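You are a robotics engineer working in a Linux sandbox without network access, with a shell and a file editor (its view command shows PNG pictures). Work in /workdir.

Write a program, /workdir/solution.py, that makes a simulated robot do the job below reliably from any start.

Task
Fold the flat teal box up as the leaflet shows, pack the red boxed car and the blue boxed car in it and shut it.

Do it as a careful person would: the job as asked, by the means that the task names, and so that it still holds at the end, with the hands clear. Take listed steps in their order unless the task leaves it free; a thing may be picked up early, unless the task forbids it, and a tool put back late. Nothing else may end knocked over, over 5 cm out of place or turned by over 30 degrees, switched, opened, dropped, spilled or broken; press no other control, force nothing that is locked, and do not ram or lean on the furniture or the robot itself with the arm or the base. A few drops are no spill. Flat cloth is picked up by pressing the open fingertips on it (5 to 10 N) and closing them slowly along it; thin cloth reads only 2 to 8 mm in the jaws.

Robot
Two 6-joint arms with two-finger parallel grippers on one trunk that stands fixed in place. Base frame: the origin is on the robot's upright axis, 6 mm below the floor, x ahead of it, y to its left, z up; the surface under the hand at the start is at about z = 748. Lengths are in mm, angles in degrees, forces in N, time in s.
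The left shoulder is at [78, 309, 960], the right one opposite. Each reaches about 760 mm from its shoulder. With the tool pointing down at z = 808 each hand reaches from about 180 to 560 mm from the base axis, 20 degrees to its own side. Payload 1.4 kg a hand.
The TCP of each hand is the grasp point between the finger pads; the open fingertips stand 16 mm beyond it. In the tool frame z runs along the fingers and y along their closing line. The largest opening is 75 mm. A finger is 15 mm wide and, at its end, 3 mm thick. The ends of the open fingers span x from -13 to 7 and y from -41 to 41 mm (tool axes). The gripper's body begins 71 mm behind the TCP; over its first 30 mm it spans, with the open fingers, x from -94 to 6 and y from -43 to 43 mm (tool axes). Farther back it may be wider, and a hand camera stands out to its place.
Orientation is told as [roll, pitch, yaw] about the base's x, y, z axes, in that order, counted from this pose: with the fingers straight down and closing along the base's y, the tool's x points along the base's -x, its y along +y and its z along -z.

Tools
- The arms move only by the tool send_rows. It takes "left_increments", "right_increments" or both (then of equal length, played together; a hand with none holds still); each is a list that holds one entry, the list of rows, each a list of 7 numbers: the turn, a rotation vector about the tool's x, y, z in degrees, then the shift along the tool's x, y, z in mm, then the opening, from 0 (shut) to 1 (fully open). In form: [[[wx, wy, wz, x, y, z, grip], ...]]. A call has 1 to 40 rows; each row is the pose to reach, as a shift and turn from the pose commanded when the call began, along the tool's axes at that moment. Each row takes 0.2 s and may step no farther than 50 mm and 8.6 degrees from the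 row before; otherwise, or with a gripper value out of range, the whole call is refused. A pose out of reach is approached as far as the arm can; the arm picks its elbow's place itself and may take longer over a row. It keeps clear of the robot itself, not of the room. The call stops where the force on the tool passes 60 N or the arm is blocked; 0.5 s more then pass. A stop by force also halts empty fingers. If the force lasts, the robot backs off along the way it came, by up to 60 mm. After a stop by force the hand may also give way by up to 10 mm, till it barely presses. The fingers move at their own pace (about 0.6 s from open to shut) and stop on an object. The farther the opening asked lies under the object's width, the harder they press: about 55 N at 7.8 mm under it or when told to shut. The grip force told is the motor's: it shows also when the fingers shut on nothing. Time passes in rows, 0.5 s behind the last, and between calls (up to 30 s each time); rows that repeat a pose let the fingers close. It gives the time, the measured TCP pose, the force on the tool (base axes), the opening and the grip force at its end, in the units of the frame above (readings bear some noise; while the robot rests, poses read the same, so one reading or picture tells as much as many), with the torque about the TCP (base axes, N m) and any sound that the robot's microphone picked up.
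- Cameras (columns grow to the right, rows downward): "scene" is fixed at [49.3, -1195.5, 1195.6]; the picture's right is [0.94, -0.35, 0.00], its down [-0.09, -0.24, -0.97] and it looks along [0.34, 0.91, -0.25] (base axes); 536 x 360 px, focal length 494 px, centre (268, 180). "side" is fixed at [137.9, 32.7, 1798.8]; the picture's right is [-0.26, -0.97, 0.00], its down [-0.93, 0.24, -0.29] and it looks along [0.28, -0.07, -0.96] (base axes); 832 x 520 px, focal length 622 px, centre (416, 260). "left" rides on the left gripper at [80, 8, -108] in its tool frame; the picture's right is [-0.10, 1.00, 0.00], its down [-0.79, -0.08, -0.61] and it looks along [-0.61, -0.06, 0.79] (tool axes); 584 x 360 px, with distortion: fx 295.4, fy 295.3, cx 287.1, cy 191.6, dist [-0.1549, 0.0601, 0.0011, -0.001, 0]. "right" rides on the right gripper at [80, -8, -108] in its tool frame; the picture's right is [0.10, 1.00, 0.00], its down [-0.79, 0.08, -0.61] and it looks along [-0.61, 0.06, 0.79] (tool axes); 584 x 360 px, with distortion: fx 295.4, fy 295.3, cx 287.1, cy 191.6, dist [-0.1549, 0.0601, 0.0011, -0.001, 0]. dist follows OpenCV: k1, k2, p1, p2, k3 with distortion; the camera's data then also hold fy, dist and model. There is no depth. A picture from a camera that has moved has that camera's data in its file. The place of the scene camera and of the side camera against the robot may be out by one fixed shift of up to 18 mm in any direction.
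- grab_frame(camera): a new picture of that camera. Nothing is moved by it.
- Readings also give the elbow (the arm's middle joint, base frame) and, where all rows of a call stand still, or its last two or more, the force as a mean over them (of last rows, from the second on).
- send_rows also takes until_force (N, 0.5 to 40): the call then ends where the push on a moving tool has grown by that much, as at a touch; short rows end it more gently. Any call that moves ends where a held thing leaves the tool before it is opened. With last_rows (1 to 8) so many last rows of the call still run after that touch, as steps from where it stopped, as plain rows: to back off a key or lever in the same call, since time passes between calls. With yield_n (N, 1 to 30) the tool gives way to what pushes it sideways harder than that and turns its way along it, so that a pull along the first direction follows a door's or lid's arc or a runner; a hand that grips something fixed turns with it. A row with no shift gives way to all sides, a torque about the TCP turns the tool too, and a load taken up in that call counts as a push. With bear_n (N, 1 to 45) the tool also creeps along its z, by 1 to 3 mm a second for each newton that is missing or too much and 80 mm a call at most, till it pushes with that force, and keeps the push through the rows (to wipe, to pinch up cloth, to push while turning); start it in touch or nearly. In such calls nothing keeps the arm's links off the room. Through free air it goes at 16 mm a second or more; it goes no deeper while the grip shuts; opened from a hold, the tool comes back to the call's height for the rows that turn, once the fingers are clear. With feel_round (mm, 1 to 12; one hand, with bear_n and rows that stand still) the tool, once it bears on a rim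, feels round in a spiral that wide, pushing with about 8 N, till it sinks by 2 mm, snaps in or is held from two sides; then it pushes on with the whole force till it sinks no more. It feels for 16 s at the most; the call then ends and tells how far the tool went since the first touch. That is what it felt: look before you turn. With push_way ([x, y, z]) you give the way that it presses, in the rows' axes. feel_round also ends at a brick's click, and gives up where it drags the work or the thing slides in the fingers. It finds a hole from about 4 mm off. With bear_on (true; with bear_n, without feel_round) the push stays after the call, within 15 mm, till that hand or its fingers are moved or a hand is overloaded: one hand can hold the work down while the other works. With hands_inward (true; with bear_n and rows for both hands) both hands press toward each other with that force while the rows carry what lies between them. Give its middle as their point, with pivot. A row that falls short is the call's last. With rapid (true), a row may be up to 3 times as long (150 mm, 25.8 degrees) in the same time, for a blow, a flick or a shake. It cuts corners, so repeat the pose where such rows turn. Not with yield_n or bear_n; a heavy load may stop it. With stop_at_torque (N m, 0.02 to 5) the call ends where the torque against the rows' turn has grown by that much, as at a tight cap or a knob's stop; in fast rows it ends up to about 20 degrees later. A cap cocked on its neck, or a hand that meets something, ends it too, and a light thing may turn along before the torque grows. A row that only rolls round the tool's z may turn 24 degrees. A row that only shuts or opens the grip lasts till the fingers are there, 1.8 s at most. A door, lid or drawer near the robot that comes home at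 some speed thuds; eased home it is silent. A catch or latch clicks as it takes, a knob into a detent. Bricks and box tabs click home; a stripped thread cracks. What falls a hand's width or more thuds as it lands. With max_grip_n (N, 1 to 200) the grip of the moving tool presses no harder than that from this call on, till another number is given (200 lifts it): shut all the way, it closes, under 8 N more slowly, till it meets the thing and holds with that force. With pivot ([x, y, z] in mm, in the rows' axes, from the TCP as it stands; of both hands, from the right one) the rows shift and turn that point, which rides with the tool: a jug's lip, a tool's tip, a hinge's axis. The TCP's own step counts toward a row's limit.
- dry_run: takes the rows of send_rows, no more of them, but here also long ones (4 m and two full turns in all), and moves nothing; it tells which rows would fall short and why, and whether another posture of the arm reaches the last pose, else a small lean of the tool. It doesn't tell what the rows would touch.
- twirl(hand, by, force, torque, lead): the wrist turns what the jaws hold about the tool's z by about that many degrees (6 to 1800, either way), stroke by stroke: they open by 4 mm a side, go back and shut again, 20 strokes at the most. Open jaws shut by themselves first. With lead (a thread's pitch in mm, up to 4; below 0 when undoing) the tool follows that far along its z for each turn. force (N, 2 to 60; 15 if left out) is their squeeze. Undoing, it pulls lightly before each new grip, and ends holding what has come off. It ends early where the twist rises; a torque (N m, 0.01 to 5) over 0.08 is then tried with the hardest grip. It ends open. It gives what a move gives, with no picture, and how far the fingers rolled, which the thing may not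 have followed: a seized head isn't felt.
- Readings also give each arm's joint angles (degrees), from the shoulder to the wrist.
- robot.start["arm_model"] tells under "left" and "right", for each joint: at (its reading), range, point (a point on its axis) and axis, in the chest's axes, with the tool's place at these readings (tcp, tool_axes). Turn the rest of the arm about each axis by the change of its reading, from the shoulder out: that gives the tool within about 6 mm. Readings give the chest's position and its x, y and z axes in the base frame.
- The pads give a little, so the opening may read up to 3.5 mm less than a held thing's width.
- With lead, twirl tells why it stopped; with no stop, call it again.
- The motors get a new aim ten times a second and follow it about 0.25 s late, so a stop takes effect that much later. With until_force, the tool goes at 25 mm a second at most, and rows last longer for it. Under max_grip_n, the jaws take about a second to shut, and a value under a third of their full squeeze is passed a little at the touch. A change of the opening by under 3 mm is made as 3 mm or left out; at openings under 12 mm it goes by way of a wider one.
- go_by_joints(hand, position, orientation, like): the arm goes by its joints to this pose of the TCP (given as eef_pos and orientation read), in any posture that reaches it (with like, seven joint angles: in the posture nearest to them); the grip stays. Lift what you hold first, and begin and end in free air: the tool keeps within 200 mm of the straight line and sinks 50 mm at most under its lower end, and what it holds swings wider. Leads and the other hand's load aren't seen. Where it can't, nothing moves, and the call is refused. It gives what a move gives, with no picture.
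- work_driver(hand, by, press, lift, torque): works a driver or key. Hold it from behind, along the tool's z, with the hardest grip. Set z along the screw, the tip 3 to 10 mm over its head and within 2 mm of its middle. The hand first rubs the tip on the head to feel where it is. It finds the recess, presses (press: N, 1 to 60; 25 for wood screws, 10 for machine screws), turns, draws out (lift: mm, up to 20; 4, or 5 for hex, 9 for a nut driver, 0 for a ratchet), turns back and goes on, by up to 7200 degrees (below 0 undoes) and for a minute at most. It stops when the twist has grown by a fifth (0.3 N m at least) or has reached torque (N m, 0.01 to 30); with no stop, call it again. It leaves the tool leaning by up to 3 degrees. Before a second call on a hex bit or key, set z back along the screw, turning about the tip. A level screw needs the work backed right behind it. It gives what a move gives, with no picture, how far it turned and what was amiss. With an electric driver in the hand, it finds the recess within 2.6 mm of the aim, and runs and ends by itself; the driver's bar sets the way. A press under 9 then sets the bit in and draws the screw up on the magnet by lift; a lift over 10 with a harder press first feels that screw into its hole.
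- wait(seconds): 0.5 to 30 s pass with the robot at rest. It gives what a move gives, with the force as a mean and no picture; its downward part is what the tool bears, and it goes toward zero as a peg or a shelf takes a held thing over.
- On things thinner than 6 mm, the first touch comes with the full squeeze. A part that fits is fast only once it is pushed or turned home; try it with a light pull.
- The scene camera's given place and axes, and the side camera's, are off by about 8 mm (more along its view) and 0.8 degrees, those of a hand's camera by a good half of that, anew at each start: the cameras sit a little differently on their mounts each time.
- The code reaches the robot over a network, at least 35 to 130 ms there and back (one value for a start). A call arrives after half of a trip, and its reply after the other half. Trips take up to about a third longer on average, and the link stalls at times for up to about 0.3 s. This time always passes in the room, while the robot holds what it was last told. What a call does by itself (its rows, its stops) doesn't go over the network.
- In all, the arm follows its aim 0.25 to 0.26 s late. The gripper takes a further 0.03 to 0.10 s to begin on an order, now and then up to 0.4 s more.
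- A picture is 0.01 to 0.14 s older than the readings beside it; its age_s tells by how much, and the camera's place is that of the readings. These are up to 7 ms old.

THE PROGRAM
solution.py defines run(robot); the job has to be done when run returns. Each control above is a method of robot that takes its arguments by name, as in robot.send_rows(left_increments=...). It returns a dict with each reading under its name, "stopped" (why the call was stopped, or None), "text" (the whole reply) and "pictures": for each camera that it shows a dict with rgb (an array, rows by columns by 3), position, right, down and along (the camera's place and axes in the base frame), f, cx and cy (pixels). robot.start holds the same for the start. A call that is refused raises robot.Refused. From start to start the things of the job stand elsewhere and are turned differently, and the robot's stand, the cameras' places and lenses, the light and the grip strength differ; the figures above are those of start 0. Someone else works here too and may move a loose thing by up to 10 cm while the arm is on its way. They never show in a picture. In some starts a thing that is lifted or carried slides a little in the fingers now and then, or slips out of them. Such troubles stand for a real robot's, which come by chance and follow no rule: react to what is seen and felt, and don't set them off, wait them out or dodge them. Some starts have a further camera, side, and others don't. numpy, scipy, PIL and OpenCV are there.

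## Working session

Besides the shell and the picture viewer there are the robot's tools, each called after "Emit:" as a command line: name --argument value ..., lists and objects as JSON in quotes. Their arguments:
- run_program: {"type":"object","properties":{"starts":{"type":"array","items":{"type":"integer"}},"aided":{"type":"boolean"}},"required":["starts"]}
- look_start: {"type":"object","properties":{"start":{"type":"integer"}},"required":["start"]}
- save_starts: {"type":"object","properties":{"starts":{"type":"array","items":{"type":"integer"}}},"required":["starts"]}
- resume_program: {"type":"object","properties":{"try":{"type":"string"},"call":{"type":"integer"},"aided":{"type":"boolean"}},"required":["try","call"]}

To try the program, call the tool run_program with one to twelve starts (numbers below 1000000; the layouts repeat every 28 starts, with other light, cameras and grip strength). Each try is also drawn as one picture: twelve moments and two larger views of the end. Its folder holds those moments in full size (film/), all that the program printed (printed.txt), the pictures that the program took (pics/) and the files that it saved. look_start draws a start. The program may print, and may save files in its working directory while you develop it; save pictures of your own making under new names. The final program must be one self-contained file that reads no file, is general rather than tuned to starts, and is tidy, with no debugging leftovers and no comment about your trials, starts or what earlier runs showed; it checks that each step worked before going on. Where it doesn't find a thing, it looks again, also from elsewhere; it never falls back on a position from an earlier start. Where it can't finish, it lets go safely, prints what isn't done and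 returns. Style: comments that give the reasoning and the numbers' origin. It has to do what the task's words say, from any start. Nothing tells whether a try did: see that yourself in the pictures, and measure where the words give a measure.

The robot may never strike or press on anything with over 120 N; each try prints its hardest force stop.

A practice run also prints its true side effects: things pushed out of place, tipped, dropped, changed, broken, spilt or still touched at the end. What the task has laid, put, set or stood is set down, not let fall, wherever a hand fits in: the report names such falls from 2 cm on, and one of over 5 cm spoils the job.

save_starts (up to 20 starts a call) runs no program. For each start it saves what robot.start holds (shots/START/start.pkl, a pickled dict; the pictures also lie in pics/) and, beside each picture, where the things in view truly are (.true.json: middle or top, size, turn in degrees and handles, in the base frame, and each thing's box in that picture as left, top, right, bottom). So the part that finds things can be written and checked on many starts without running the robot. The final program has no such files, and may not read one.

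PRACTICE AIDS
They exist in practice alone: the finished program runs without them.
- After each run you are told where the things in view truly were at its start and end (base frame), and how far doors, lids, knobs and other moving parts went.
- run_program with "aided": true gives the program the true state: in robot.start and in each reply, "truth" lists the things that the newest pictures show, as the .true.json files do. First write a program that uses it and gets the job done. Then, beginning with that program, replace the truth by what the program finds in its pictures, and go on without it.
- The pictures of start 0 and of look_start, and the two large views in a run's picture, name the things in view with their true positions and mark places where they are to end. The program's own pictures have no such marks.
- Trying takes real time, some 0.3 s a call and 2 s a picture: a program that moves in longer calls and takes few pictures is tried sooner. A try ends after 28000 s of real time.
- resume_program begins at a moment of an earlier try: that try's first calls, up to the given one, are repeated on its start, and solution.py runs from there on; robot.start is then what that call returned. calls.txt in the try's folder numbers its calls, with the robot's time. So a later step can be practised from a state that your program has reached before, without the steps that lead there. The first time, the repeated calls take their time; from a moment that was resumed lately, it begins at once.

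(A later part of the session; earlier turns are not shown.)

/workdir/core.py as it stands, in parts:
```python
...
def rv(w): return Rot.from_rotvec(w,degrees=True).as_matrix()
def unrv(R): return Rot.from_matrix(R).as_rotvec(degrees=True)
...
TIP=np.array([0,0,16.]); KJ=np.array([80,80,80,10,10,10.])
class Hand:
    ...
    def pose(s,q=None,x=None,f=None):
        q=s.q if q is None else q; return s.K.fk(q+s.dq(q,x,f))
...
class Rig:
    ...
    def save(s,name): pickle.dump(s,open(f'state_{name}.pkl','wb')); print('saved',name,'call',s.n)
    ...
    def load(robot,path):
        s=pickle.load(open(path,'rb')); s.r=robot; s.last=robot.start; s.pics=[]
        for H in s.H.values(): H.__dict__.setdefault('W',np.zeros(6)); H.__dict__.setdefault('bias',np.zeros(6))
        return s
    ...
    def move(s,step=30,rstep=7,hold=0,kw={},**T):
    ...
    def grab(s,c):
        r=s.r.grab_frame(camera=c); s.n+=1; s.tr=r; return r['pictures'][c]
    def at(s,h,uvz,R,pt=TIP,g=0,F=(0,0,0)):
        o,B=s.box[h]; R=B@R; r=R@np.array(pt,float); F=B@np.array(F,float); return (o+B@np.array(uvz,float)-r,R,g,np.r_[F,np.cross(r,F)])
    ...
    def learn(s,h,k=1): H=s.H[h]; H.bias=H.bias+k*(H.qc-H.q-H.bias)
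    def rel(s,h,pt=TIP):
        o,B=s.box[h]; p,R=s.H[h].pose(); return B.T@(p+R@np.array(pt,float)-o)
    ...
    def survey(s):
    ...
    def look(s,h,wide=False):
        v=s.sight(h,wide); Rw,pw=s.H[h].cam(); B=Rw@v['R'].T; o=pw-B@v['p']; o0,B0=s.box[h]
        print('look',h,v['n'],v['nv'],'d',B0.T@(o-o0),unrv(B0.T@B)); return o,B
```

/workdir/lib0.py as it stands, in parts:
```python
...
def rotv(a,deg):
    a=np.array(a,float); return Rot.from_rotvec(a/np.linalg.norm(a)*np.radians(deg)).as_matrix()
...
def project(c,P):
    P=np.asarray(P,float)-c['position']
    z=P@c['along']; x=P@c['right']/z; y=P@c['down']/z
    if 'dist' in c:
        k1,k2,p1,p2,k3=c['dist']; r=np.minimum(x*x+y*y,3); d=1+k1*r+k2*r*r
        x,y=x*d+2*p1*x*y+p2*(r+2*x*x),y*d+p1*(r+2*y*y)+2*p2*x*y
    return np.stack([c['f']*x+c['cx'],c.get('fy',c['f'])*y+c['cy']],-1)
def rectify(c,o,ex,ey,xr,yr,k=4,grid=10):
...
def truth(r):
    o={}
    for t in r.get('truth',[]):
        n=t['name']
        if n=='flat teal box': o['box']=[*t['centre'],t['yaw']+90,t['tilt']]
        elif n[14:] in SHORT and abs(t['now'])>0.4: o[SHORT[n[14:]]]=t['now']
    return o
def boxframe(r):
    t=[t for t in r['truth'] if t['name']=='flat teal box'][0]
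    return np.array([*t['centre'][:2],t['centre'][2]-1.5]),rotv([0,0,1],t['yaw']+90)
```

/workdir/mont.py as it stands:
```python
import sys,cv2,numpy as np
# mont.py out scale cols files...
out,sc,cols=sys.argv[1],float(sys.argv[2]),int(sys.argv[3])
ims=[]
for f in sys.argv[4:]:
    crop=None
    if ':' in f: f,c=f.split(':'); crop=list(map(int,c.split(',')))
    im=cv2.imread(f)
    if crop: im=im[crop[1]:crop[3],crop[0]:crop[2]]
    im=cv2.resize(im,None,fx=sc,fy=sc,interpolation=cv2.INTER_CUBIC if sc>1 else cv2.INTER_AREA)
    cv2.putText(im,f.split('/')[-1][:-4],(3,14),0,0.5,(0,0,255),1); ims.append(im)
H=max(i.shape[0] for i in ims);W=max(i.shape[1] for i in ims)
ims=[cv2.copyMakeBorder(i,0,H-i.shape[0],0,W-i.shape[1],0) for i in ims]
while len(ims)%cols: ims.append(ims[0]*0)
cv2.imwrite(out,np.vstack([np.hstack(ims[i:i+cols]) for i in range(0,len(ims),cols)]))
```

```bash
cd /workdir && head -9 runs/014_start6/printed.txt; python3 - <<'E'
from core import *
L=[]
f=open('runs/014_start6/log.pkl','rb')
while 1:
    try: L.append(pickle.load(f))
    except EOFError: break
np.set_printoptions(precision=2,suppress=True)
for l in L[:24]:
    qc,q,F,M,w,t=l['right']
    print(t,q.round(0),qc-q,F,w)
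E
```

```text
above [ -1.1 -60.6  10.8] [  -0.9 -129.3    6.9] [0.  0.2 0.6] 68.9 0.1 [358.0, -5.0] {}
down [ -1.4 -63.    0.5] [  -1.2 -131.8   -1.6] [  0.6  -1.3 -11.7] 68.8 0.1 [358.0, -5.0] {}
shut [ -1.8 -67.    0.7] [  -1.7 -122.2   -1.5] [  0.1   0.1 -11.6] 55.3 9.6 [359.0, -8.0] {}
a7 [ -2.1 -66.6   0.7] [  -1.9 -121.7    2. ] [  0.3   2.7 -11. ] 55.1 9.2 [359.0, -8.0] {'RS': 5.0}
a13 [ -2.1 -66.6   1.1] [  -1.8 -120.9    7.1] [  2.6   4.  -11.3] 54.7 7.6 [359.0, -8.0] {'RS': 11.4}
a20 [ -2.2 -66.    1. ] [  -1.9 -119.4   11.5] [  6.    6.4 -11.4] 54.4 5.1 [359.0, -8.0] {'RS': 17.7}
open [ -2.  -66.3   1.3] [  -1.6 -136.8   17.1] [ -5.2  -2.9 -11.2] 72.2 0.0 [359.0, -8.0] {'RS': 1.7}
away [ -2.1 -62.3  32.9] [  -1.6 -133.1   47.9] [1.1 0.4 3. ] 72.4 0.0 [359.0, -8.0] {'RS': 1.8}
above [ -1.8 -60.5   9.9] [  -1.6 -128.8    5.8] [0.9 0.5 1.1] 68.4 0.0 [359.0, -8.0] {'RS': 1.8}
133.0 [28. 40. 96. 46. 87. 28.] [-0.09  0.2   0.48 -0.44 -0.5  -0.47] [ 0.2  0.5 -0.2] 68.9
134.6 [28. 43. 97. 41. 87. 28.] [ 0.09  0.28  0.44 -0.38 -0.47 -0.2 ] [-1.   0.4  0.5] 68.9
135.5 [28. 43. 98. 41. 87. 27.] [ 0.1   0.13  0.35 -0.36 -0.45  0.02] [-0.3  0.4 -0.4] 68.9
138.1 [29. 45. 98. 39. 88. 28.] [-0.27  3.18  1.8  -2.7   2.18 -0.42] [ 0.5  1.6 12.3] 68.8
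138.9 [29. 45. 98. 39. 88. 28.] [-0.27  3.18  1.8  -2.7   2.18 -0.42] [ 0.6  2.8 12.5] 68.8
141.1 [29. 45. 98. 40. 88. 28.] [ 0.09  3.15  1.74 -2.89  2.51 -0.07] [ 1.   0.4 10.6] 55.3
142.3 [30. 46. 94. 44. 90. 29.] [ 0.62  3.06  1.51 -3.12  2.98  0.81] [-1.2 -3.1 12.1] 55.1
143.5 [32. 48. 90. 49. 95. 31.] [ 0.57  3.23  1.26 -3.65  2.02  1.04] [-3.  -3.9 11.8] 54.7
144.8 [34. 50. 86. 54. 99. 33.] [ 0.54  3.4   0.87 -4.11  1.2   1.2 ] [-1.9 -4.2 14.5] 54.4
146.2 [ 33.  50.  86.  54. 100.  33.] [ 0.26  2.84  2.09 -5.44  0.35  0.81] [ 0.2 -0.1 13.2] 72.2
147.8 [33. 50. 86. 54. 99. 33.] [ 0.28 -0.01  0.6  -1.47 -0.84  0.13] [2.7 0.3 1.4] 72.4
148.7 [34. 46. 85. 59. 99. 33.] [-0.06 -0.47 -0.06  0.31 -0.89 -0.04] [ 4.2  1.4 -2.5] 72.4
150.3 [29. 41. 96. 46. 87. 28.] [-0.36 -0.57  0.75 -0.72 -0.51 -0.41] [ 1.1  0.9 -0.2] 68.4
152.0 [28. 43. 98. 41. 87. 28.] [-0.22  0.01  0.68 -0.68 -0.48 -0.29] [ 0.8 -0.6  0.7] 68.4
153.0 [28. 43. 98. 40. 86. 27.] [-0.22 -0.22  0.44 -0.46 -0.32 -0.18] [1.3 1.1 0. ] 68.4
155.6 [28. 44. 98. 39. 88. 28.] [-0.29  3.08  1.87 -2.54  2.61 -0.54] [-0.8  1.9 12.3] 68.2
156.4 [29. 45. 97. 40. 88. 28.] [-0.13  2.98  1.71 -2.33  3.01 -0.22] [ 3.6  1.8 10.8] 68.4
158.6 [29. 45. 97. 40. 88. 28.] [ 0.28  2.84  1.77 -2.76  3.12  0.18] [ 2.5  1.  10.5] 59.2
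160.2 [32. 48. 91. 48. 94. 31.] [ 0.54  3.27  0.98 -3.15  2.39  0.91] [-3.4 -3.7 11.6] 58.9
162.3 [ 35.  52.  83.  57. 101.  35.] [ 0.45  3.25  1.11 -4.8   0.74  1.2 ] [-2.2 -2.9 12.4] 56.0
164.8 [ 38.  58.  73.  66. 106.  40.] [ 0.34  2.84  1.34 -5.56 -0.09  1.05] [ 6.5  5.7 10. ] 34.2
166.2 [ 37.  57.  75.  67. 108.  39.] [ 0.33  3.18  1.15 -6.64 -1.62  1.35] [ 2.2  1.1 12.9] 69.5
167.8 [ 37.  57.  74.  67. 108.  38.] [ 0.44  0.1   0.28 -1.35 -1.36  0.32] [1.8 0.8 0.3] 69.8
168.8 [ 37.  53.  73.  71. 108.  38.] [ 0.4  -0.37 -0.11  0.38 -0.7   0.32] [-0.3 -0.3 -1.8] 70.0
```

```bash
cd /workdir && ls shots/2/pics | head -20; python3 mont.py v/a.png 1.2 2 shots/2/pics/*scene.png shots/13/pics/*scene.png shots/22/pics/*scene.png shots/25/pics/*scene.png
```

```text
000_left.json
000_left.png
000_left.true.json
000_right.json
000_right.png
000_right.true.json
000_scene.json
000_scene.png
000_scene.true.json
000_side.json
000_side.png
000_side.true.json
```

View /workdir/v/a.png

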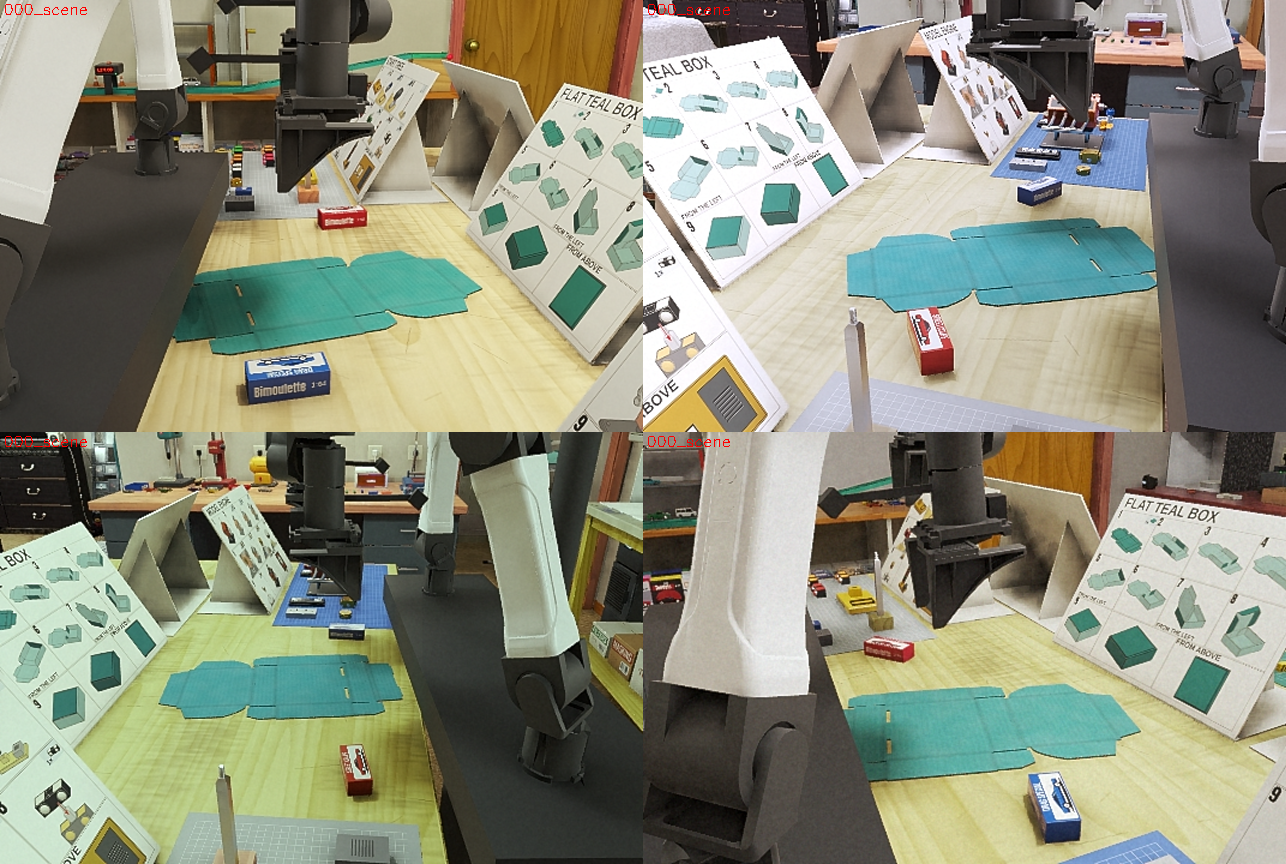

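```bash
cd /workdir && python3 - <<'E'
from core import *
import json,glob
ims=[]
for s in (2,13,22,25):
    d=pickle.load(open(f'shots/{s}/start.pkl','rb')); c=d['pictures']['scene']
    im=cv2.resize(c['rgb'][:,:,::-1],None,fx=1.2,fy=1.2); im=(255*(im/255)**.6).astype(np.uint8)
    for x,z,col in((140,893,(0,0,255)),(140,843,(0,255,0))):
        P=np.array([(x,y,z) for y in range(-400,401,25)],float); P=P[(P-c['position'])@c['along']>50]
        for u in project(c,P): cv2.circle(im,tuple((u*1.2).astype(int)),2,col,-1)
    ims.append(im)
H=max(i.shape[0] for i in ims);W=max(i.shape[1] for i in ims)
ims=[cv2.copyMakeBorder(i,0,H-i.shape[0],0,W-i.shape[1],0) for i in ims]
cv2.imwrite('v/a.png',np.vstack([np.hstack(ims[:2]),np.hstack(ims[2:])]))
for s in range(28):
    T={}
    for f in glob.glob(f'shots/{s}/pics/*.true.json'):
        d=json.load(open(f)); d=d if isinstance(d,list) else d.get('things',d)
        for t in d: T[t['name']]=t
    b=T['flat teal box']; print(s,b['centre'],b['yaw']+90,[(n,t['centre'],t['size'],t['yaw']) for n,t in T.items() if 'leaflet' in n and 'box' in n],T.get('square mast',{}).get('centre'))
E
```

```text
0 [366.0, -64.0, 747.0] 28.0 [] [350.0, 336.0, 830.0]
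1 [365.0, 24.0, 739.0] -16.0 [] [424.0, 452.0, 823.0]
2 [280.0, 84.0, 733.0] 16.0 [] None
3 [362.0, 52.0, 741.0] 17.0 [] [429.0, 426.0, 820.0]
4 [339.0, 36.0, 736.0] 29.0 [] [364.0, 463.0, 820.0]
5 [419.0, -65.0, 744.0] -15.0 [] [442.0, 400.0, 828.0]
6 [438.0, -33.0, 737.0] 7.0 [] [473.0, 370.0, 815.0]
7 [393.0, -36.0, 733.0] -36.0 [] None
8 [438.0, 54.0, 739.0] 16.0 [] None
9 [420.0, 21.0, 739.0] 15.0 [] [419.0, 443.0, 830.0]
10 [437.0, 51.0, 733.0] 21.0 [] None
11 [431.0, 50.0, 746.0] 13.0 [] [425.0, 480.0, 824.0]
12 [339.0, -14.0, 735.0] -33.0 [] [398.0, 371.0, 815.0]
13 [307.0, -11.0, 739.0] 25.0 [] None
14 [494.0, -13.0, 741.0] -76.0 [] [473.0, 466.0, 824.0]
15 [441.0, 126.0, 743.0] 8.0 [] None
16 [316.0, -48.0, 736.0] -14.0 [] [415.0, 353.0, 821.0]
17 [339.0, -50.0, 749.0] 6.0 [] [323.0, 385.0, 830.0]
18 [418.0, 56.0, 733.0] 0.0 [] None
19 [308.0, 77.0, 742.0] 4.0 [] [347.0, 528.0, 823.0]
20 [401.0, -14.0, 742.0] -8.0 [] [480.0, 450.0, 826.0]
21 [359.0, 41.0, 740.0] 33.0 [] None
22 [336.0, -84.0, 751.0] 3.0 [] None
23 [390.0, 33.0, 739.0] 30.0 [] [386.0, 437.0, 821.0]
24 [347.0, -73.0, 743.0] -17.0 [] None
25 [298.0, 83.0, 738.0] -12.0 [] None
26 [357.0, -22.0, 745.0] 28.0 [] None
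27 [352.0, 36.0, 745.0] -19.0 [] [379.0, 407.0, 825.0]
```

View /workdir/v/a.png

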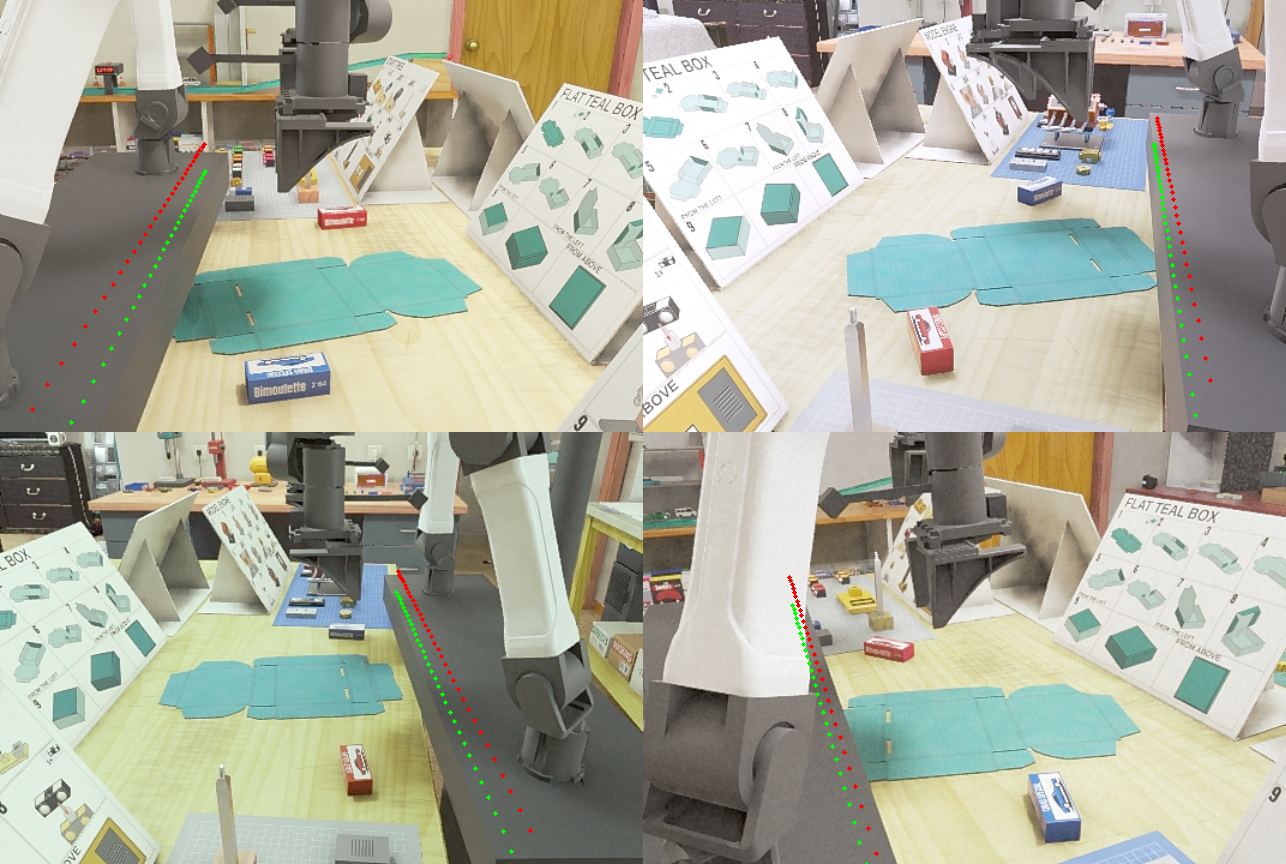

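```bash
cd /workdir && python3 - <<'E'
from core import *
def ray(c,u,v): 
    return np.array(c['position']),np.array(c['along'])+np.array(c['right'])*(u-c['cx'])/c['f']+np.array(c['down'])*(v-c['cy'])/c['f']
for s,cam,pts in((2,'scene',[(224/1.2,153/1.2),(100/1.2,420/1.2),(224/1.2,170/1.2),(145/1.2,420/1.2)]),(22,'scene',[(385/1.2,140/1.2),(478/1.2,428/1.2),(385/1.2,165/1.2),(450/1.2,428/1.2)]),(13,'scene',[((1149-643)/1.2,114/1.2),((1186-643)/1.2,428/1.2),((1165-643)/1.2,428/1.2)]),(0,'side',[(716,349),(290,460),(60,520)])):
    c=pickle.load(open(f'shots/{s}/start.pkl','rb'))['pictures'][cam]
    for u,v in pts:
        o,d=ray(c,u,v); print(s,[ (o+d*(z-o[2])/d[2]).round() for z in(893,870,850,830)])
E
python3 mont.py v/a.png 0.55 3 shots/{2,13,25,14,16,19,21,7,12}/pics/*side.png
```

```text
2 [array([183., 332., 893.]), array([171., 430., 870.]), array([161., 515., 850.]), array([151., 600., 830.])]
2 [array([ 185., -362.,  893.]), array([ 173., -333.,  870.]), array([ 163., -307.,  850.]), array([ 153., -281.,  830.])]
2 [array([196., 219., 893.]), array([185., 306., 870.]), array([176., 382., 850.]), array([166., 457., 830.])]
2 [array([ 212., -364.,  893.]), array([ 203., -334.,  870.]), array([ 195., -308.,  850.]), array([ 187., -283.,  830.])]
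22 [array([ 170., -400.,  893.]), array([ 160., -479.,  870.]), array([ 150., -548.,  850.]), array([ 141., -617.,  830.])]
22 [array([195., 432., 893.]), array([186., 410., 870.]), array([178., 392., 850.]), array([170., 373., 830.])]
22 [array([ 192., -224.,  893.]), array([ 182., -291.,  870.]), array([ 174., -349.,  850.]), array([ 166., -408.,  830.])]
22 [array([218., 432., 893.]), array([210., 410., 870.]), array([204., 392., 850.]), array([197., 373., 830.])]
13 [array([ 154., -435.,  893.]), array([ 148., -546.,  870.]), array([ 143., -643.,  850.]), array([ 138., -739.,  830.])]
13 [array([159., 451., 893.]), array([154., 423., 870.]), array([149., 398., 850.]), array([145., 374., 830.])]
13 [array([171., 454., 893.]), array([167., 426., 870.]), array([163., 402., 850.]), array([160., 378., 830.])]
0 [array([ 158., -425.,  893.]), array([ 159., -436.,  870.]), array([ 159., -447.,  850.]), array([ 160., -457.,  830.])]
0 [array([165., 206., 893.]), array([166., 211., 870.]), array([167., 214., 850.]), array([167., 218., 830.])]
0 [array([169., 522., 893.]), array([170., 534., 870.]), array([170., 545., 850.]), array([171., 556., 830.])]
```

View /workdir/v/a.png

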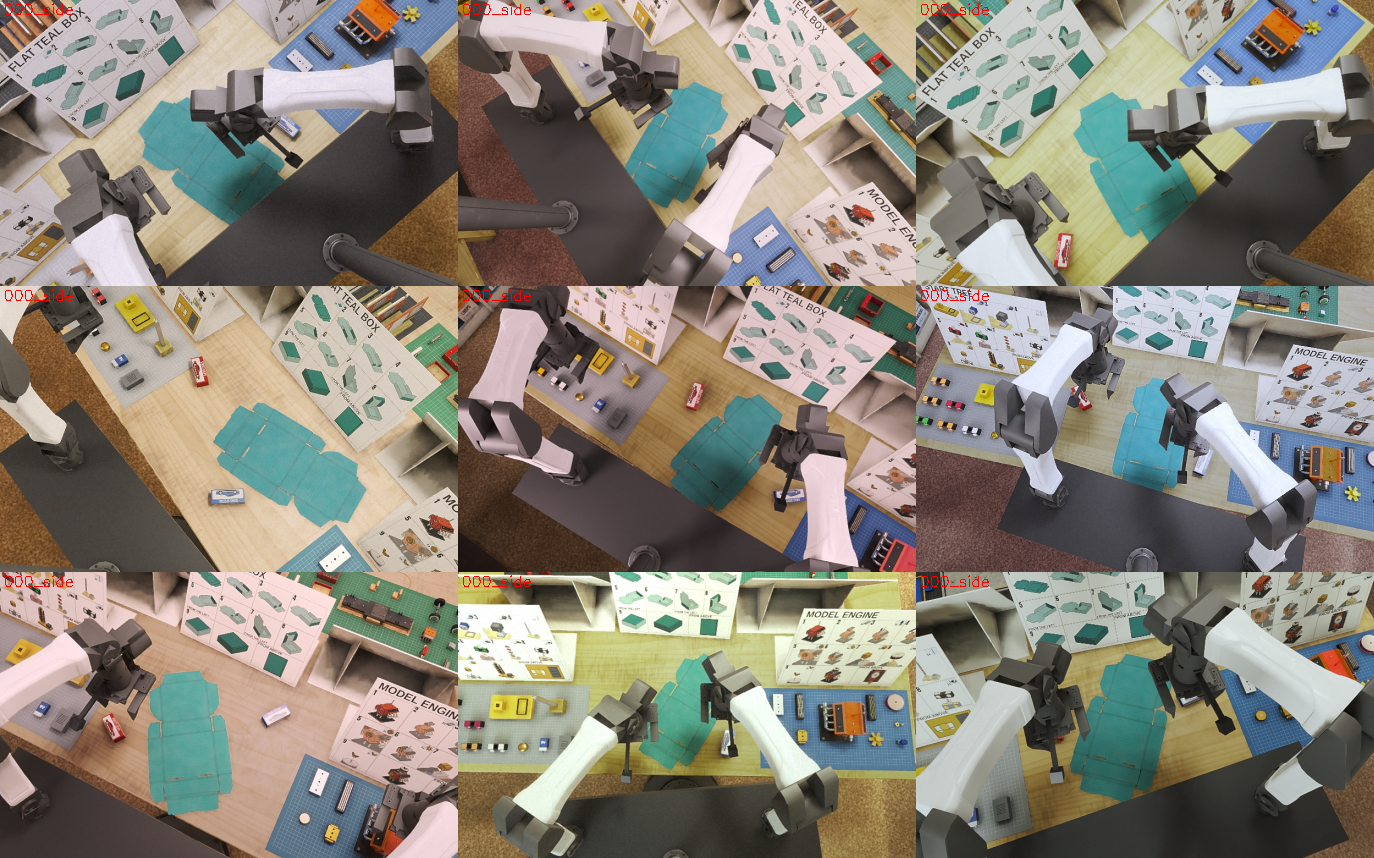

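```bash
cd /workdir && cat > rect.py <<'E'
from core import *
import json,glob,sys
ims=[]
for s in map(int,sys.argv[1:]):
    c=pickle.load(open(f'shots/{s}/start.pkl','rb'))['pictures']['side']
    T={}
    for f in glob.glob(f'shots/{s}/pics/*.true.json'):
        d=json.load(open(f)); d=d if isinstance(d,list) else d.get('things',d)
        for t in d: T[t['name']]=t
    z=T['flat teal box']['centre'][2]; k=.5
    im=rectify(c,(800,450,z),(0,-1,0),(-1,0,0),(0,900),(0,720),k,0)
    for x in range(200,800,100): cv2.line(im,(0,int((800-x)*k)),(999,int((800-x)*k)),(0,0,255) if x==600 else (0,200,255),1)
    for y in (-300,0,300): cv2.line(im,(int((450-y)*k),0),(int((450-y)*k),999),(0,200,255),1)
    cv2.putText(im,str(s),(3,20),0,.7,(255,0,255),2); ims.append(im)
cv2.imwrite('v/a.png',np.vstack([np.hstack(ims[i:i+3]) for i in range(0,len(ims),3)]))
E
python3 rect.py 2 4 12 13 16 17 19 22 25
```

```text
(no output)
```

View /workdir/v/a.png

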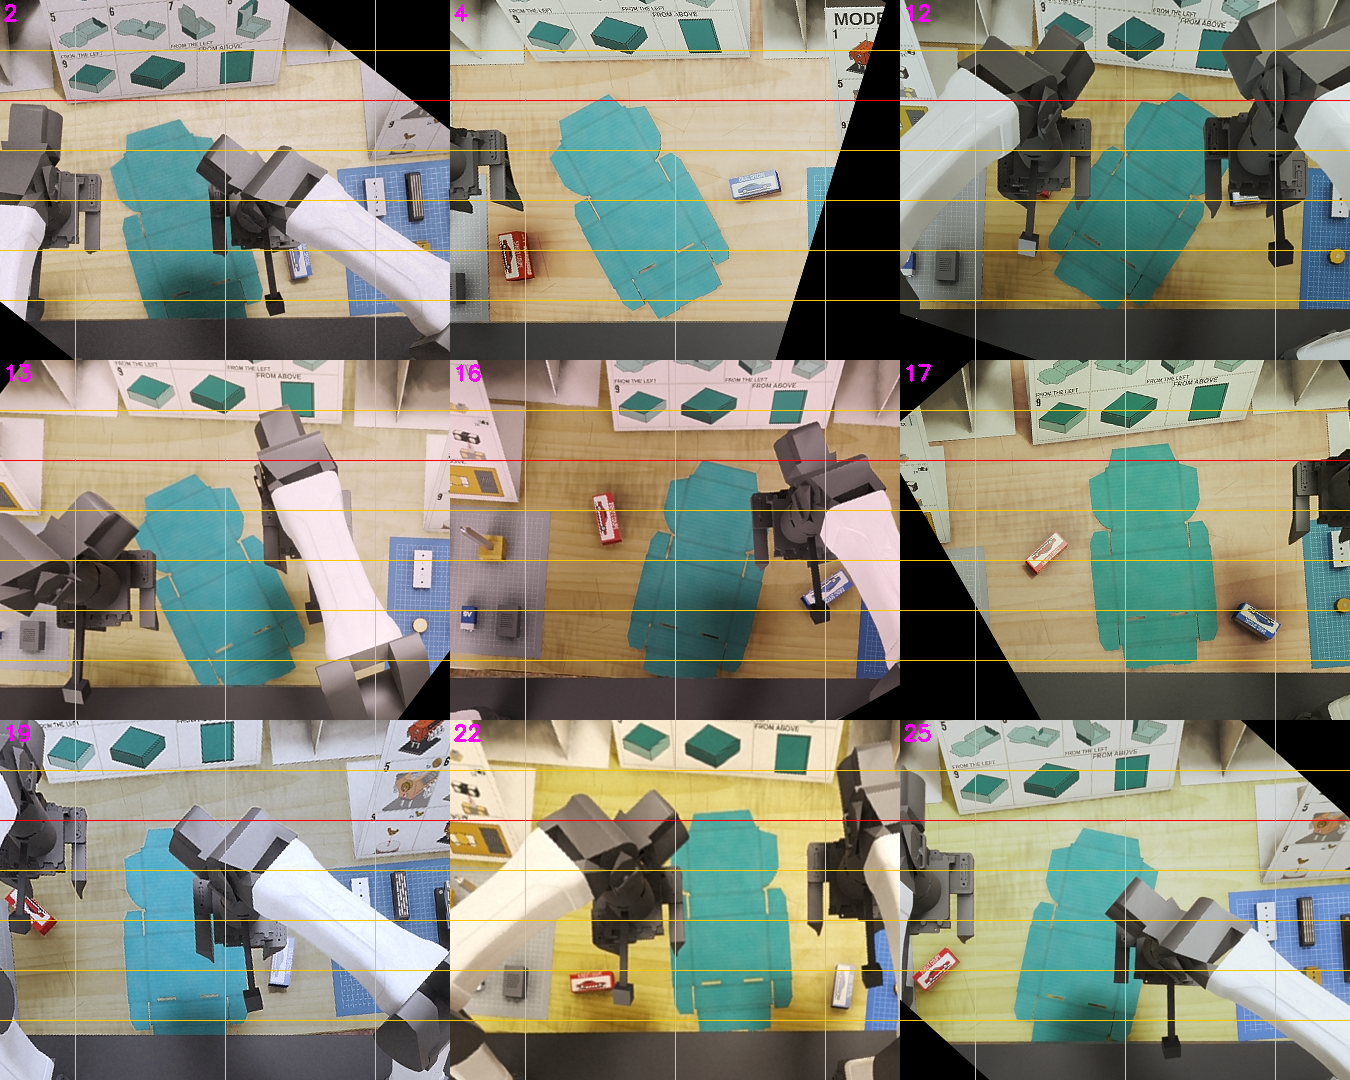

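```bash
cd /workdir && cat > geo.py <<'E'
from core import *
from scipy.spatial import cKDTree
ST=pickle.load(open('/workdir/shots/6/start.pkl','rb')); KK={h:Kin(ST,h) for h in('left','right')}
def tool(z,x):
    z=np.array(z,float); z/=np.linalg.norm(z); x=np.array(x,float); x-=z*(x@z); x/=np.linalg.norm(x); return np.array([x,np.cross(z,x),z]).T
def grid(*r,s=6): return np.stack(np.meshgrid(*[np.linspace(a,b,max(2,int((b-a)/s)+1)) for a,b in r]),-1).reshape(-1,3)
def cloud(h,w):
    sg=1 if h=='left' else -1; F=[]
    for z in np.arange(16,-62,-4.):
        x0=np.interp(-z,[-16,0,20,35,52],[-5,-20,-40,-55,-94]); t=np.interp(-z,[-16,0,20,40,55],[2.2,5,11,19,27])
        for x in np.linspace(x0,6,max(2,int((6-x0)/6))):
            for s in(-1,1): F+=[(x,s*(w/2+.5),z),(x,s*min(w/2+.5+t,max(45,w/2+8)),z)]
    body=grid((-94,6),(-45,45),(-85,-62),s=10)
    cyl=[(-44.5+29*np.cos(a),29*np.sin(a),z) for a in np.linspace(0,6.28,16) for z in range(-200,-84,10)]
    cam=np.r_[grid((73,103),(8*sg-12,8*sg+12),(-135,-105),s=10),np.linspace((-15,0,-150),(80,8*sg,-130),12)]
    return np.array(F),np.r_[body,cyl,cam]
SPH=np.array([v for v in grid((-1,1),(-1,1),(-1,1),s=1) if v.any()]); SPH/=np.linalg.norm(SPH,axis=1)[:,None]
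def arm(h,q,w):
    p,R,P,A=KK[h].fk(q,True); f,b=cloud(h,w)
    return f@R.T+p,np.concatenate([b@R.T+p]+[c+SPH*r for c,r in[(P[4],36),(P[3],40)]+[(P[3]+(P[2]-P[3])*t,32) for t in(.2,.4,.6,.8,1)]])
def slab(P):
    d=np.c_[P[:,0]-168,np.abs(P[:,1])-440,np.abs(P[:,2]-876)-17]; return (np.linalg.norm(np.maximum(d,0),axis=1)+np.minimum(d.max(1),0)).min()
def ik(h,p,R,q0=None):
    best=None
    for q in ([q0] if q0 is not None else [])+[np.array([np.degrees(np.arctan2(p[1]-KK[h].pt[0][1],p[0]-60)),30,90,40,90,r]) for r in(-70,70)]:
        q,e,m=KK[h].ik(p,R,q); q[5]=(q[5]+180)%360-180; m=np.minimum(q-KK[h].rng[:,0],KK[h].rng[:,1]-q).min()
        if e>1: m=-99
        if best is None or m>best[1]: best=(q,m)
        if m>0: break
    return best
def chk(h,c,yaw,tip,R,w=0,zt=738,q0=None):
    B=rv([0,0,yaw]); Rw=B@R; p=np.array([*c,zt])+B@np.array(tip,float)-Rw@TIP
    q,m=ik(h,p,Rw,q0)
    return q,m,slab(np.concatenate(arm(h,q,w)))
E
cat > plan1.py <<'E'
from geo import *
s,c=lambda a:np.sin(np.radians(a)),lambda a:np.cos(np.radians(a))
def dn(du,dv): return (np.tan(np.radians(du)),np.tan(np.radians(dv)),-1)
U,V,Z=np.eye(3)
def roll(R,ax,a): return rotv(ax,a)@R
def rollset(cen,ax,arm_,R,a0,a1): return [(np.array(cen)+rotv(ax,a)@np.array(arm_,float),rotv(ax,a)@R,10) for a in np.linspace(a0,a1,4)]
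S={}
for cs in(1,-1):
  S['RS str',cs]=[((0,-92,0),tool(dn(0,0),cs*U),60),((0,-90,12),tool(dn(0,-25),cs*U),56)]
  S['RS pin',cs]=[((0,-105,10),tool(dn(0,30),cs*U),35),((0,-72,15),tool(dn(0,-18),cs*U),4)]
  S['LS str',cs]=[((0,92,0),tool(dn(0,0),cs*U),60),((0,90,12),tool(dn(0,25),cs*U),56)]
  S['LS pin',cs]=[((0,105,10),tool(dn(0,-30),cs*U),35),((0,72,15),tool(dn(0,18),cs*U),4)]
  S['IW str',cs]=[((-130,20,0),tool(dn(0,0),cs*V),70),((-128,20,15),tool(dn(-28,0),cs*V),60)]
  S['IW push',cs]=[((-158,20,0),tool(dn(20,0),cs*V),0),((-66,0,80),tool(dn(20,0),cs*V),0),((-66,0,10),tool(dn(0,0),cs*V),10)]
  S['RW str',cs]=[((190,-80,0),tool(dn(0,0),cs*U),55),((190,-78,12),tool(dn(0,-25),cs*U),50)]
  S['RW roll',cs]=rollset((95,-72,145),-Z,(0,-20,0),tool(dn(-15,0),cs*V),0,116)
  S['LW roll',cs]=rollset((95,72,145),Z,(0,20,0),tool(dn(-15,0),cs*V),0,116)
  S['FL side',cs]=rollset((105,-40,168),-V,(0,0,20),tool(V,cs*Z),-15,101)
  S['FL end',cs]=rollset((105,0,168),-V,(0,0,10),tool(-Z,cs*V),-15,101)
POSES=[((345,0),0),((350,30),-30),((360,40),-45),((360,50),-60),((360,50),-75),((360,50),-90)]
print(' '*16,*[f'{str(p):>17}' for p in POSES])
for (n,cs),L in sorted(S.items()):
  for h in KK:
    o=[]
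    for cen,yaw in POSES:
        q=None;M=[];D=[]
        for tip,R,w in L: q,m,d=chk(h,cen,yaw,tip,R,w,q0=q); M.append(m);D.append(d)
        o.append((min(M),min(D)))
    if any(m>0 and d>0 for m,d in o): print(f'{n:8}{cs:2} {h:5}',*[f'{m:9.0f}{d:5.0f} {"ok" if m>4 and d>10 else "  "}' for m,d in o])
E
python3 plan1.py
```

```text
                     ((345, 0), 0)  ((350, 30), -30)  ((360, 40), -45)  ((360, 50), -60)  ((360, 50), -75)  ((360, 50), -90)
IW push -1 left        -46  -17            9  -17           17  -16           30    6           46   53 ok        50   89 ok
IW str  -1 left        -29   18           22   11 ok        25   27 ok        26   45 ok        27   73 ok        30  109 ok
IW str  -1 right        25   18 ok        28   24 ok       -99   35          -99   33          -99   45          -99   68   
IW str   1 left         29   18 ok        26   20 ok        26   26 ok         3   45          -19   78          -38  118   
LS pin  -1 left         29   74 ok        35  104 ok        13  134 ok       -99  130          -99  128          -99  126   
LS str  -1 left         24   74 ok        39  104 ok        40  135 ok        37  160 ok        34  178 ok        32  170 ok
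LS str  -1 right        25   74 ok       -99   97          -99  102          -99  109            2  147          -14  170   
LS str   1 right        -7   83           20  110 ok       -99   72          -99   75          -99   82          -99   90   
RS pin  -1 right        29   74 ok        22   -6           21  -13            6  -16          -17  -16          -41  -16   
RS pin   1 right       -36   83           19   18 ok        20   -2           17  -16           17  -16           18  -16   
RS str  -1 left         25   74 ok        38   45 ok        42   51 ok        37   57 ok        32   61 ok        28   59 ok
RS str  -1 right        24   74 ok        15   37 ok        14   40 ok        10   44 ok        -9   57          -28   59   
RS str   1 right       -21   83           18   38 ok        13   35 ok        10   33 ok        10   41 ok        13   59 ok
RW roll -1 right       -99  172            8  140 ok        14  128 ok        -7  112          -30   89          -53   62   
RW str  -1 right       -99  145          -99  156           -2  167           14  149 ok        23  118 ok         0   70   
RW str   1 right       -99  131           -6  161            8  173 ok        15  133 ok        23   98 ok        33   70 ok
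```

```bash
cd /workdir && cat >> plan1.py <<'E'
print()
for n in('FL side','FL end','LW roll'):
 for cs in(1,-1):
  for h in KK:
   for cen,yaw in POSES[1:4:2]:
    q=None;o=[]
    for tip,R,w in S[n,cs]: q,m,d=chk(h,cen,yaw,tip,R,w,q0=q); o.append(f'{q.round().astype(int) if m>-99 else "x"} {m:.0f} {d:.0f}|')
    print(n,cs,h,yaw,*o)
E
python3 plan1.py | tail -24 | tr -s ' '
```

```text
FL side 1 left -30 x -99 23| x -99 24| x -99 29| x -99 6|
FL side 1 left -60 x -99 -9| [ 70 63 91 -65 190 -156] -38 -8| [ 70 63 88 -61 190 -118] -12 2| [ 70 61 88 -59 190 -79] -12 10|
FL side 1 right -30 [ 18 49 148 -107 48 -165] -47 46| [ 16 48 146 -104 46 156] -38 59| [ 14 45 145 -100 44 118] -12 69| [ 14 41 146 -96 44 79] -8 72|
FL side 1 right -60 [ 44 53 161 -123 104 -165] -47 -10| [ 40 53 162 -124 100 156] -38 -9| [ 37 49 163 -122 97 118] -34 -13| [ 37 42 165 -117 97 79] -29 -11|
FL side -1 left -30 x -99 61| x -99 56| x -99 41| x -99 23|
FL side -1 left -60 x -99 24| [ 71 80 34 157 169 -156] -69 15| [ 72 46 114 -70 192 62] -14 3| [ 72 53 114 -77 192 101] -14 -13|
FL side -1 right -30 [ 15 24 148 -82 45 15] 6 89| [ 22 22 155 -86 52 -24] 2 61| [ 27 31 159 -99 57 -62] -11 23| [ 28 46 157 -113 58 -101] -25 2|
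FL side -1 right -60 [ 38 15 167 -92 98 15] -4 35| [ 49 18 164 -92 109 -24] -4 32| [ 56 30 161 -102 116 -62] -14 3| [ 58 47 158 -114 118 -101] -26 -13|
FL end 1 left -30 x -99 138| [ 48 31 81 46 97 -74] 42 177| [ 52 19 130 -29 110 -79] 39 112| [ 54 57 133 -112 113 -95] -24 7|
FL end 1 left -60 x -99 143| [ 47 24 91 42 85 -102] 16 146| [ 43 13 138 -33 75 -98] 20 106| [ 42 56 141 -119 73 -86] -31 19|
FL end 1 right -30 [ 28 48 50 91 77 147] -29 228| [ 44 28 84 61 113 162] -44 177| [ 57 31 100 43 152 173] -55 113| [ 60 50 102 30 191 -178] -60 43|
FL end 1 right -60 [ 30 27 83 70 75 180] -62 185| [ 48 34 75 79 112 -161] -43 146| [ 59 60 53 110 141 -130] -22 106| [ 61 58 101 -48 213 107] -35 39|
FL end -1 left -30 x -99 188| [36 27 87 42 92 96] 22 203| [ 38 15 136 -33 97 94] 24 114| [ 38 56 139 -116 98 88] -28 35|
FL end -1 left -60 x -99 168| [36 31 81 46 80 67] 42 173| [ 29 19 129 -27 63 75] 43 106| [ 28 57 132 -112 58 97] -24 76|
FL end -1 right -30 x -99 164| [ 46 53 42 79 113 -15] 9 200| [ 57 51 67 58 152 -5] 26 128| [ 60 65 69 47 191 2] -13 81|
FL end -1 right -60 [30 53 40 87 75 0] 1 214| x -99 161| x -99 96| x -99 23|
LW roll 1 left -30 x -99 161| x -99 167| x -99 174| [26 51 52 72 76 22] 16 208|
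LW roll 1 left -60 x -99 121| x -99 127| x -99 135| x -99 143|
LW roll 1 right -30 x -99 141| x -99 135| x -99 128| x -99 122|
LW roll 1 right -60 [ 31 53 48 79 75 -179] -61 214| x -99 177| x -99 172| x -99 166|
LW roll -1 left -30 x -99 164| [ 23 61 34 99 82 120] -11 201| [ 24 39 72 74 76 161] -43 215| [ 30 29 88 56 77 -153] -35 196|
LW roll -1 left -60 x -99 144| x -99 153| [ 27 64 28 100 80 133] -15 189| [ 30 41 69 71 75 176] -58 209|
LW roll -1 right -30 x -99 141| x -99 132| x -99 126| x -99 129|
LW roll -1 right -60 x -99 156| x -99 146| x -99 137| x -99 134|
```

```bash
cd /workdir && cat > steps.py <<'E'
from core import *
def tool(z,x):
    z=np.array(z,float); z/=np.linalg.norm(z); x=np.array(x,float); x-=z*(x@z); x/=np.linalg.norm(x); return np.array([x,np.cross(z,x),z]).T
U,V,Z=np.eye(3); sn,cs=lambda a:np.sin(np.radians(a)),lambda a:np.cos(np.radians(a))
def T(b,tag,h=None,pt=TIP):
    t=truth(b.last); print(tag,*([b.rel(h,pt),b.H[h].w] if h else []),t.pop('box',''),t)
def sync(b):
    b.grab('side'); t=truth(b.tr); t.pop('box',0); b.ang=t
def relook(b,h,wide=False):
    b.box[h]=b.look(h,wide)
def drag(b,h,xy,yaw):
    H=b.H[h]
    for it in range(4):
        o,B=b.box[h]; y0=np.degrees(np.arctan2(B[1,0],B[0,0])); d=np.array(xy)-o[:2]
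        if np.linalg.norm(d)<6 and abs(yaw-y0)<2: return
        R=tool(-Z,-U); F=(0,0,-8)
        b.move(**{h:b.at(h,(0,0,50),R,g=1)},hold=1); b.move(**{h:[b.at(h,(0,0,3),R,g=1),b.at(h,(0,0,3),R,g=1,F=F)]},step=12)
        p0,R0_=H.pose(); goal=(np.r_[xy,o[2]],rv([0,0,yaw-y0])@B); b.box[h]=goal; lead=np.zeros(3)
        for k in range(3):
            b.move(**{h:b.at(h,(0,0,3),R,g=1,F=F+goal[1].T@lead)},step=8,rstep=3,hold=1)
            p,Rn=H.pose(); Q=Rn@R0_.T; now=p+Q@(o-p0); e=(goal[0]-now)*[1,1,0]; print(' drag',e)
            if np.linalg.norm(e)<4: break
            lead=lead+.2*e
        turn=unrv(Q)[2]; b.box[h]=(np.r_[now[:2],o[2]],rv([0,0,turn])@B)
        b.move(**{h:[b.at(h,(0,0,3),R,g=1,F=F),b.at(h,(0,0,3),R,g=1),b.at(h,(0,0,110),R,g=1)]},hold=1); relook(b,h,True)
def straddle(b,h,c,n,L,cam,phi0,d,amax,N=12,Fd=18,log=True):
    # c: point of the crease (table level), n: outward unit vector
    H=b.H[h]; c=np.array(c,float); R0_=tool(-Z,cam); ax=np.cross(n,Z); side=-np.sign(R0_[:,1]@n)
    hh=L*sn(phi0)+1.5*(1-cs(phi0)); a0=-np.degrees(np.arctan(3.3/(d+L+6)))
    def geo(al):
        dl=np.degrees(np.arcsin(min(1,(hh+d*sn(al-a0))/L))); return d*cs(al)+L*cs(dl)+1.5*sn(dl),al-a0+dl
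    def P(al,w,z=3,F=0,g=None): return b.at(h,c-n*d+Z*z,rotv(ax,al)@R0_,(0,side*(w/2+1),16),w/75 if g is None else g,(0,0,-F))
    w0=geo(a0)[0]; wo=min(75,w0+9); up=max(14,hh+10)
    b.move(**{h:[P(a0,wo,max(up,b.rel(h)[2])),P(a0,wo,70)]},hold=2,kw=dict(max_grip_n=N)); b.learn(h,.7); relook(b,h)
    b.move(**{h:[P(a0,wo,up)]},step=15); b.move(**{h:[P(a0,wo,3),P(a0,wo,3,Fd)]},step=6)
    if log: T(b,'down',h,(0,side*H.w/2,16))
    b.move(**{h:[P(a0,w,3,Fd) for w in np.linspace(wo,w0,4)[1:]]+[P(a0,w0,3,Fd,0)]},hold=3)
    if log: T(b,'shut',h,(0,side*H.w/2,16))
    b.move(**{h:[P(a,geo(a)[0],3,Fd,0) for a in np.linspace(a0,amax,int((amax-a0)/3)+1)[1:]]},hold=1)
    w1,ph=geo(amax)
    if log: T(b,f'top want {w1:.1f} {ph:.0f}',h,(0,side*H.w/2,16))
    b.move(**{h:[P(amax,min(75,w1+8),3,Fd),P(amax-8,min(75,w1+14),3,Fd/2),P(amax-12,75,3,0),P(amax-12,75,15),P(5,75,70)]},step=15)
    if log: T(b,'left')
def pinchwall(b,h,c,n,L,cam,phi0,over,N=25,Fd=10,log=True):
    H=b.H[h]; c=np.array(c,float); R0_=tool(-Z,cam); ax=np.cross(n,Z); side=-np.sign(R0_[:,1]@n)
    def P(al,w,d,z=3,F=0,g=None): return b.at(h,c-n*d+Z*z,rotv(ax,al)@R0_,(0,side*(w/2+.5),16),w/75 if g is None else g,(0,0,-F))
    d=max(7,7-L*cs(phi0)); w0=d+max(0,L*cs(phi0))+2; wo=w0+7
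    b.move(**{h:[P(0,wo,d,max(70,b.rel(h)[2])),P(0,wo,d,70)]},hold=2,kw=dict(max_grip_n=N)); b.learn(h,.7); relook(b,h)
    b.move(**{h:[P(0,wo,d,15)]},step=12); b.move(**{h:[P(0,wo,d,3),P(0,wo,d,3,Fd)]},step=6)
    if log: T(b,'down',h,(0,side*H.w/2,16))
    b.move(**{h:[P(0,w,min(d,w-1.5),3,Fd) for w in np.linspace(wo,3,int(wo/4))[1:]]+[P(0,3,1.5,3,Fd,0)]},hold=4)
    if log: T(b,'shut',h,(0,side*H.w/2,16))
    b.move(**{h:P(over,3,1.5,3,Fd,0)},rstep=3,hold=1)
    if log: T(b,'over %s'%unrv((b.box[h][1].T@H.pose()[1])@R0_.T),h,(0,side*H.w/2,16))
    b.move(**{h:[P(over-16,3,1.5,3,Fd,0)]},rstep=4)
    b.move(**{h:[P(over-16,20,10,3,0)]},hold=2); b.move(**{h:[P(0,20,10,70,0)]},step=15)
    if log: T(b,'left')
E
cat > solution.py <<'E'
import sys; sys.path.insert(0,'/workdir')
from steps import *
def run(robot):
    b=Rig(robot); bf=boxframe(robot.start); b.box={'left':bf,'right':bf}; print(bf[0])
    b.survey(); b.save('cal')
    drag(b,'left',(360,35),-45); sync(b); T(b,'dragged'); b.box['right']=b.box['left']; b.save('placed')
    for name,c,n in(('RS',(0,-76.5,0),-V),('LS',(0,76.5,0),V)):
        straddle(b,'left',c,n,43.5,-U,0,16,22); sync(b)
        straddle(b,'left',c,n,43.5,-U,b.ang.get(name,0),22,30); sync(b)
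        straddle(b,'left',c,n,43.5,-U,b.ang.get(name,0),16,20); sync(b)
        pinchwall(b,'left',c,n,43.5,-U,b.ang.get(name,0),16); sync(b); b.save(name)
E
```

```text
(no output)
```

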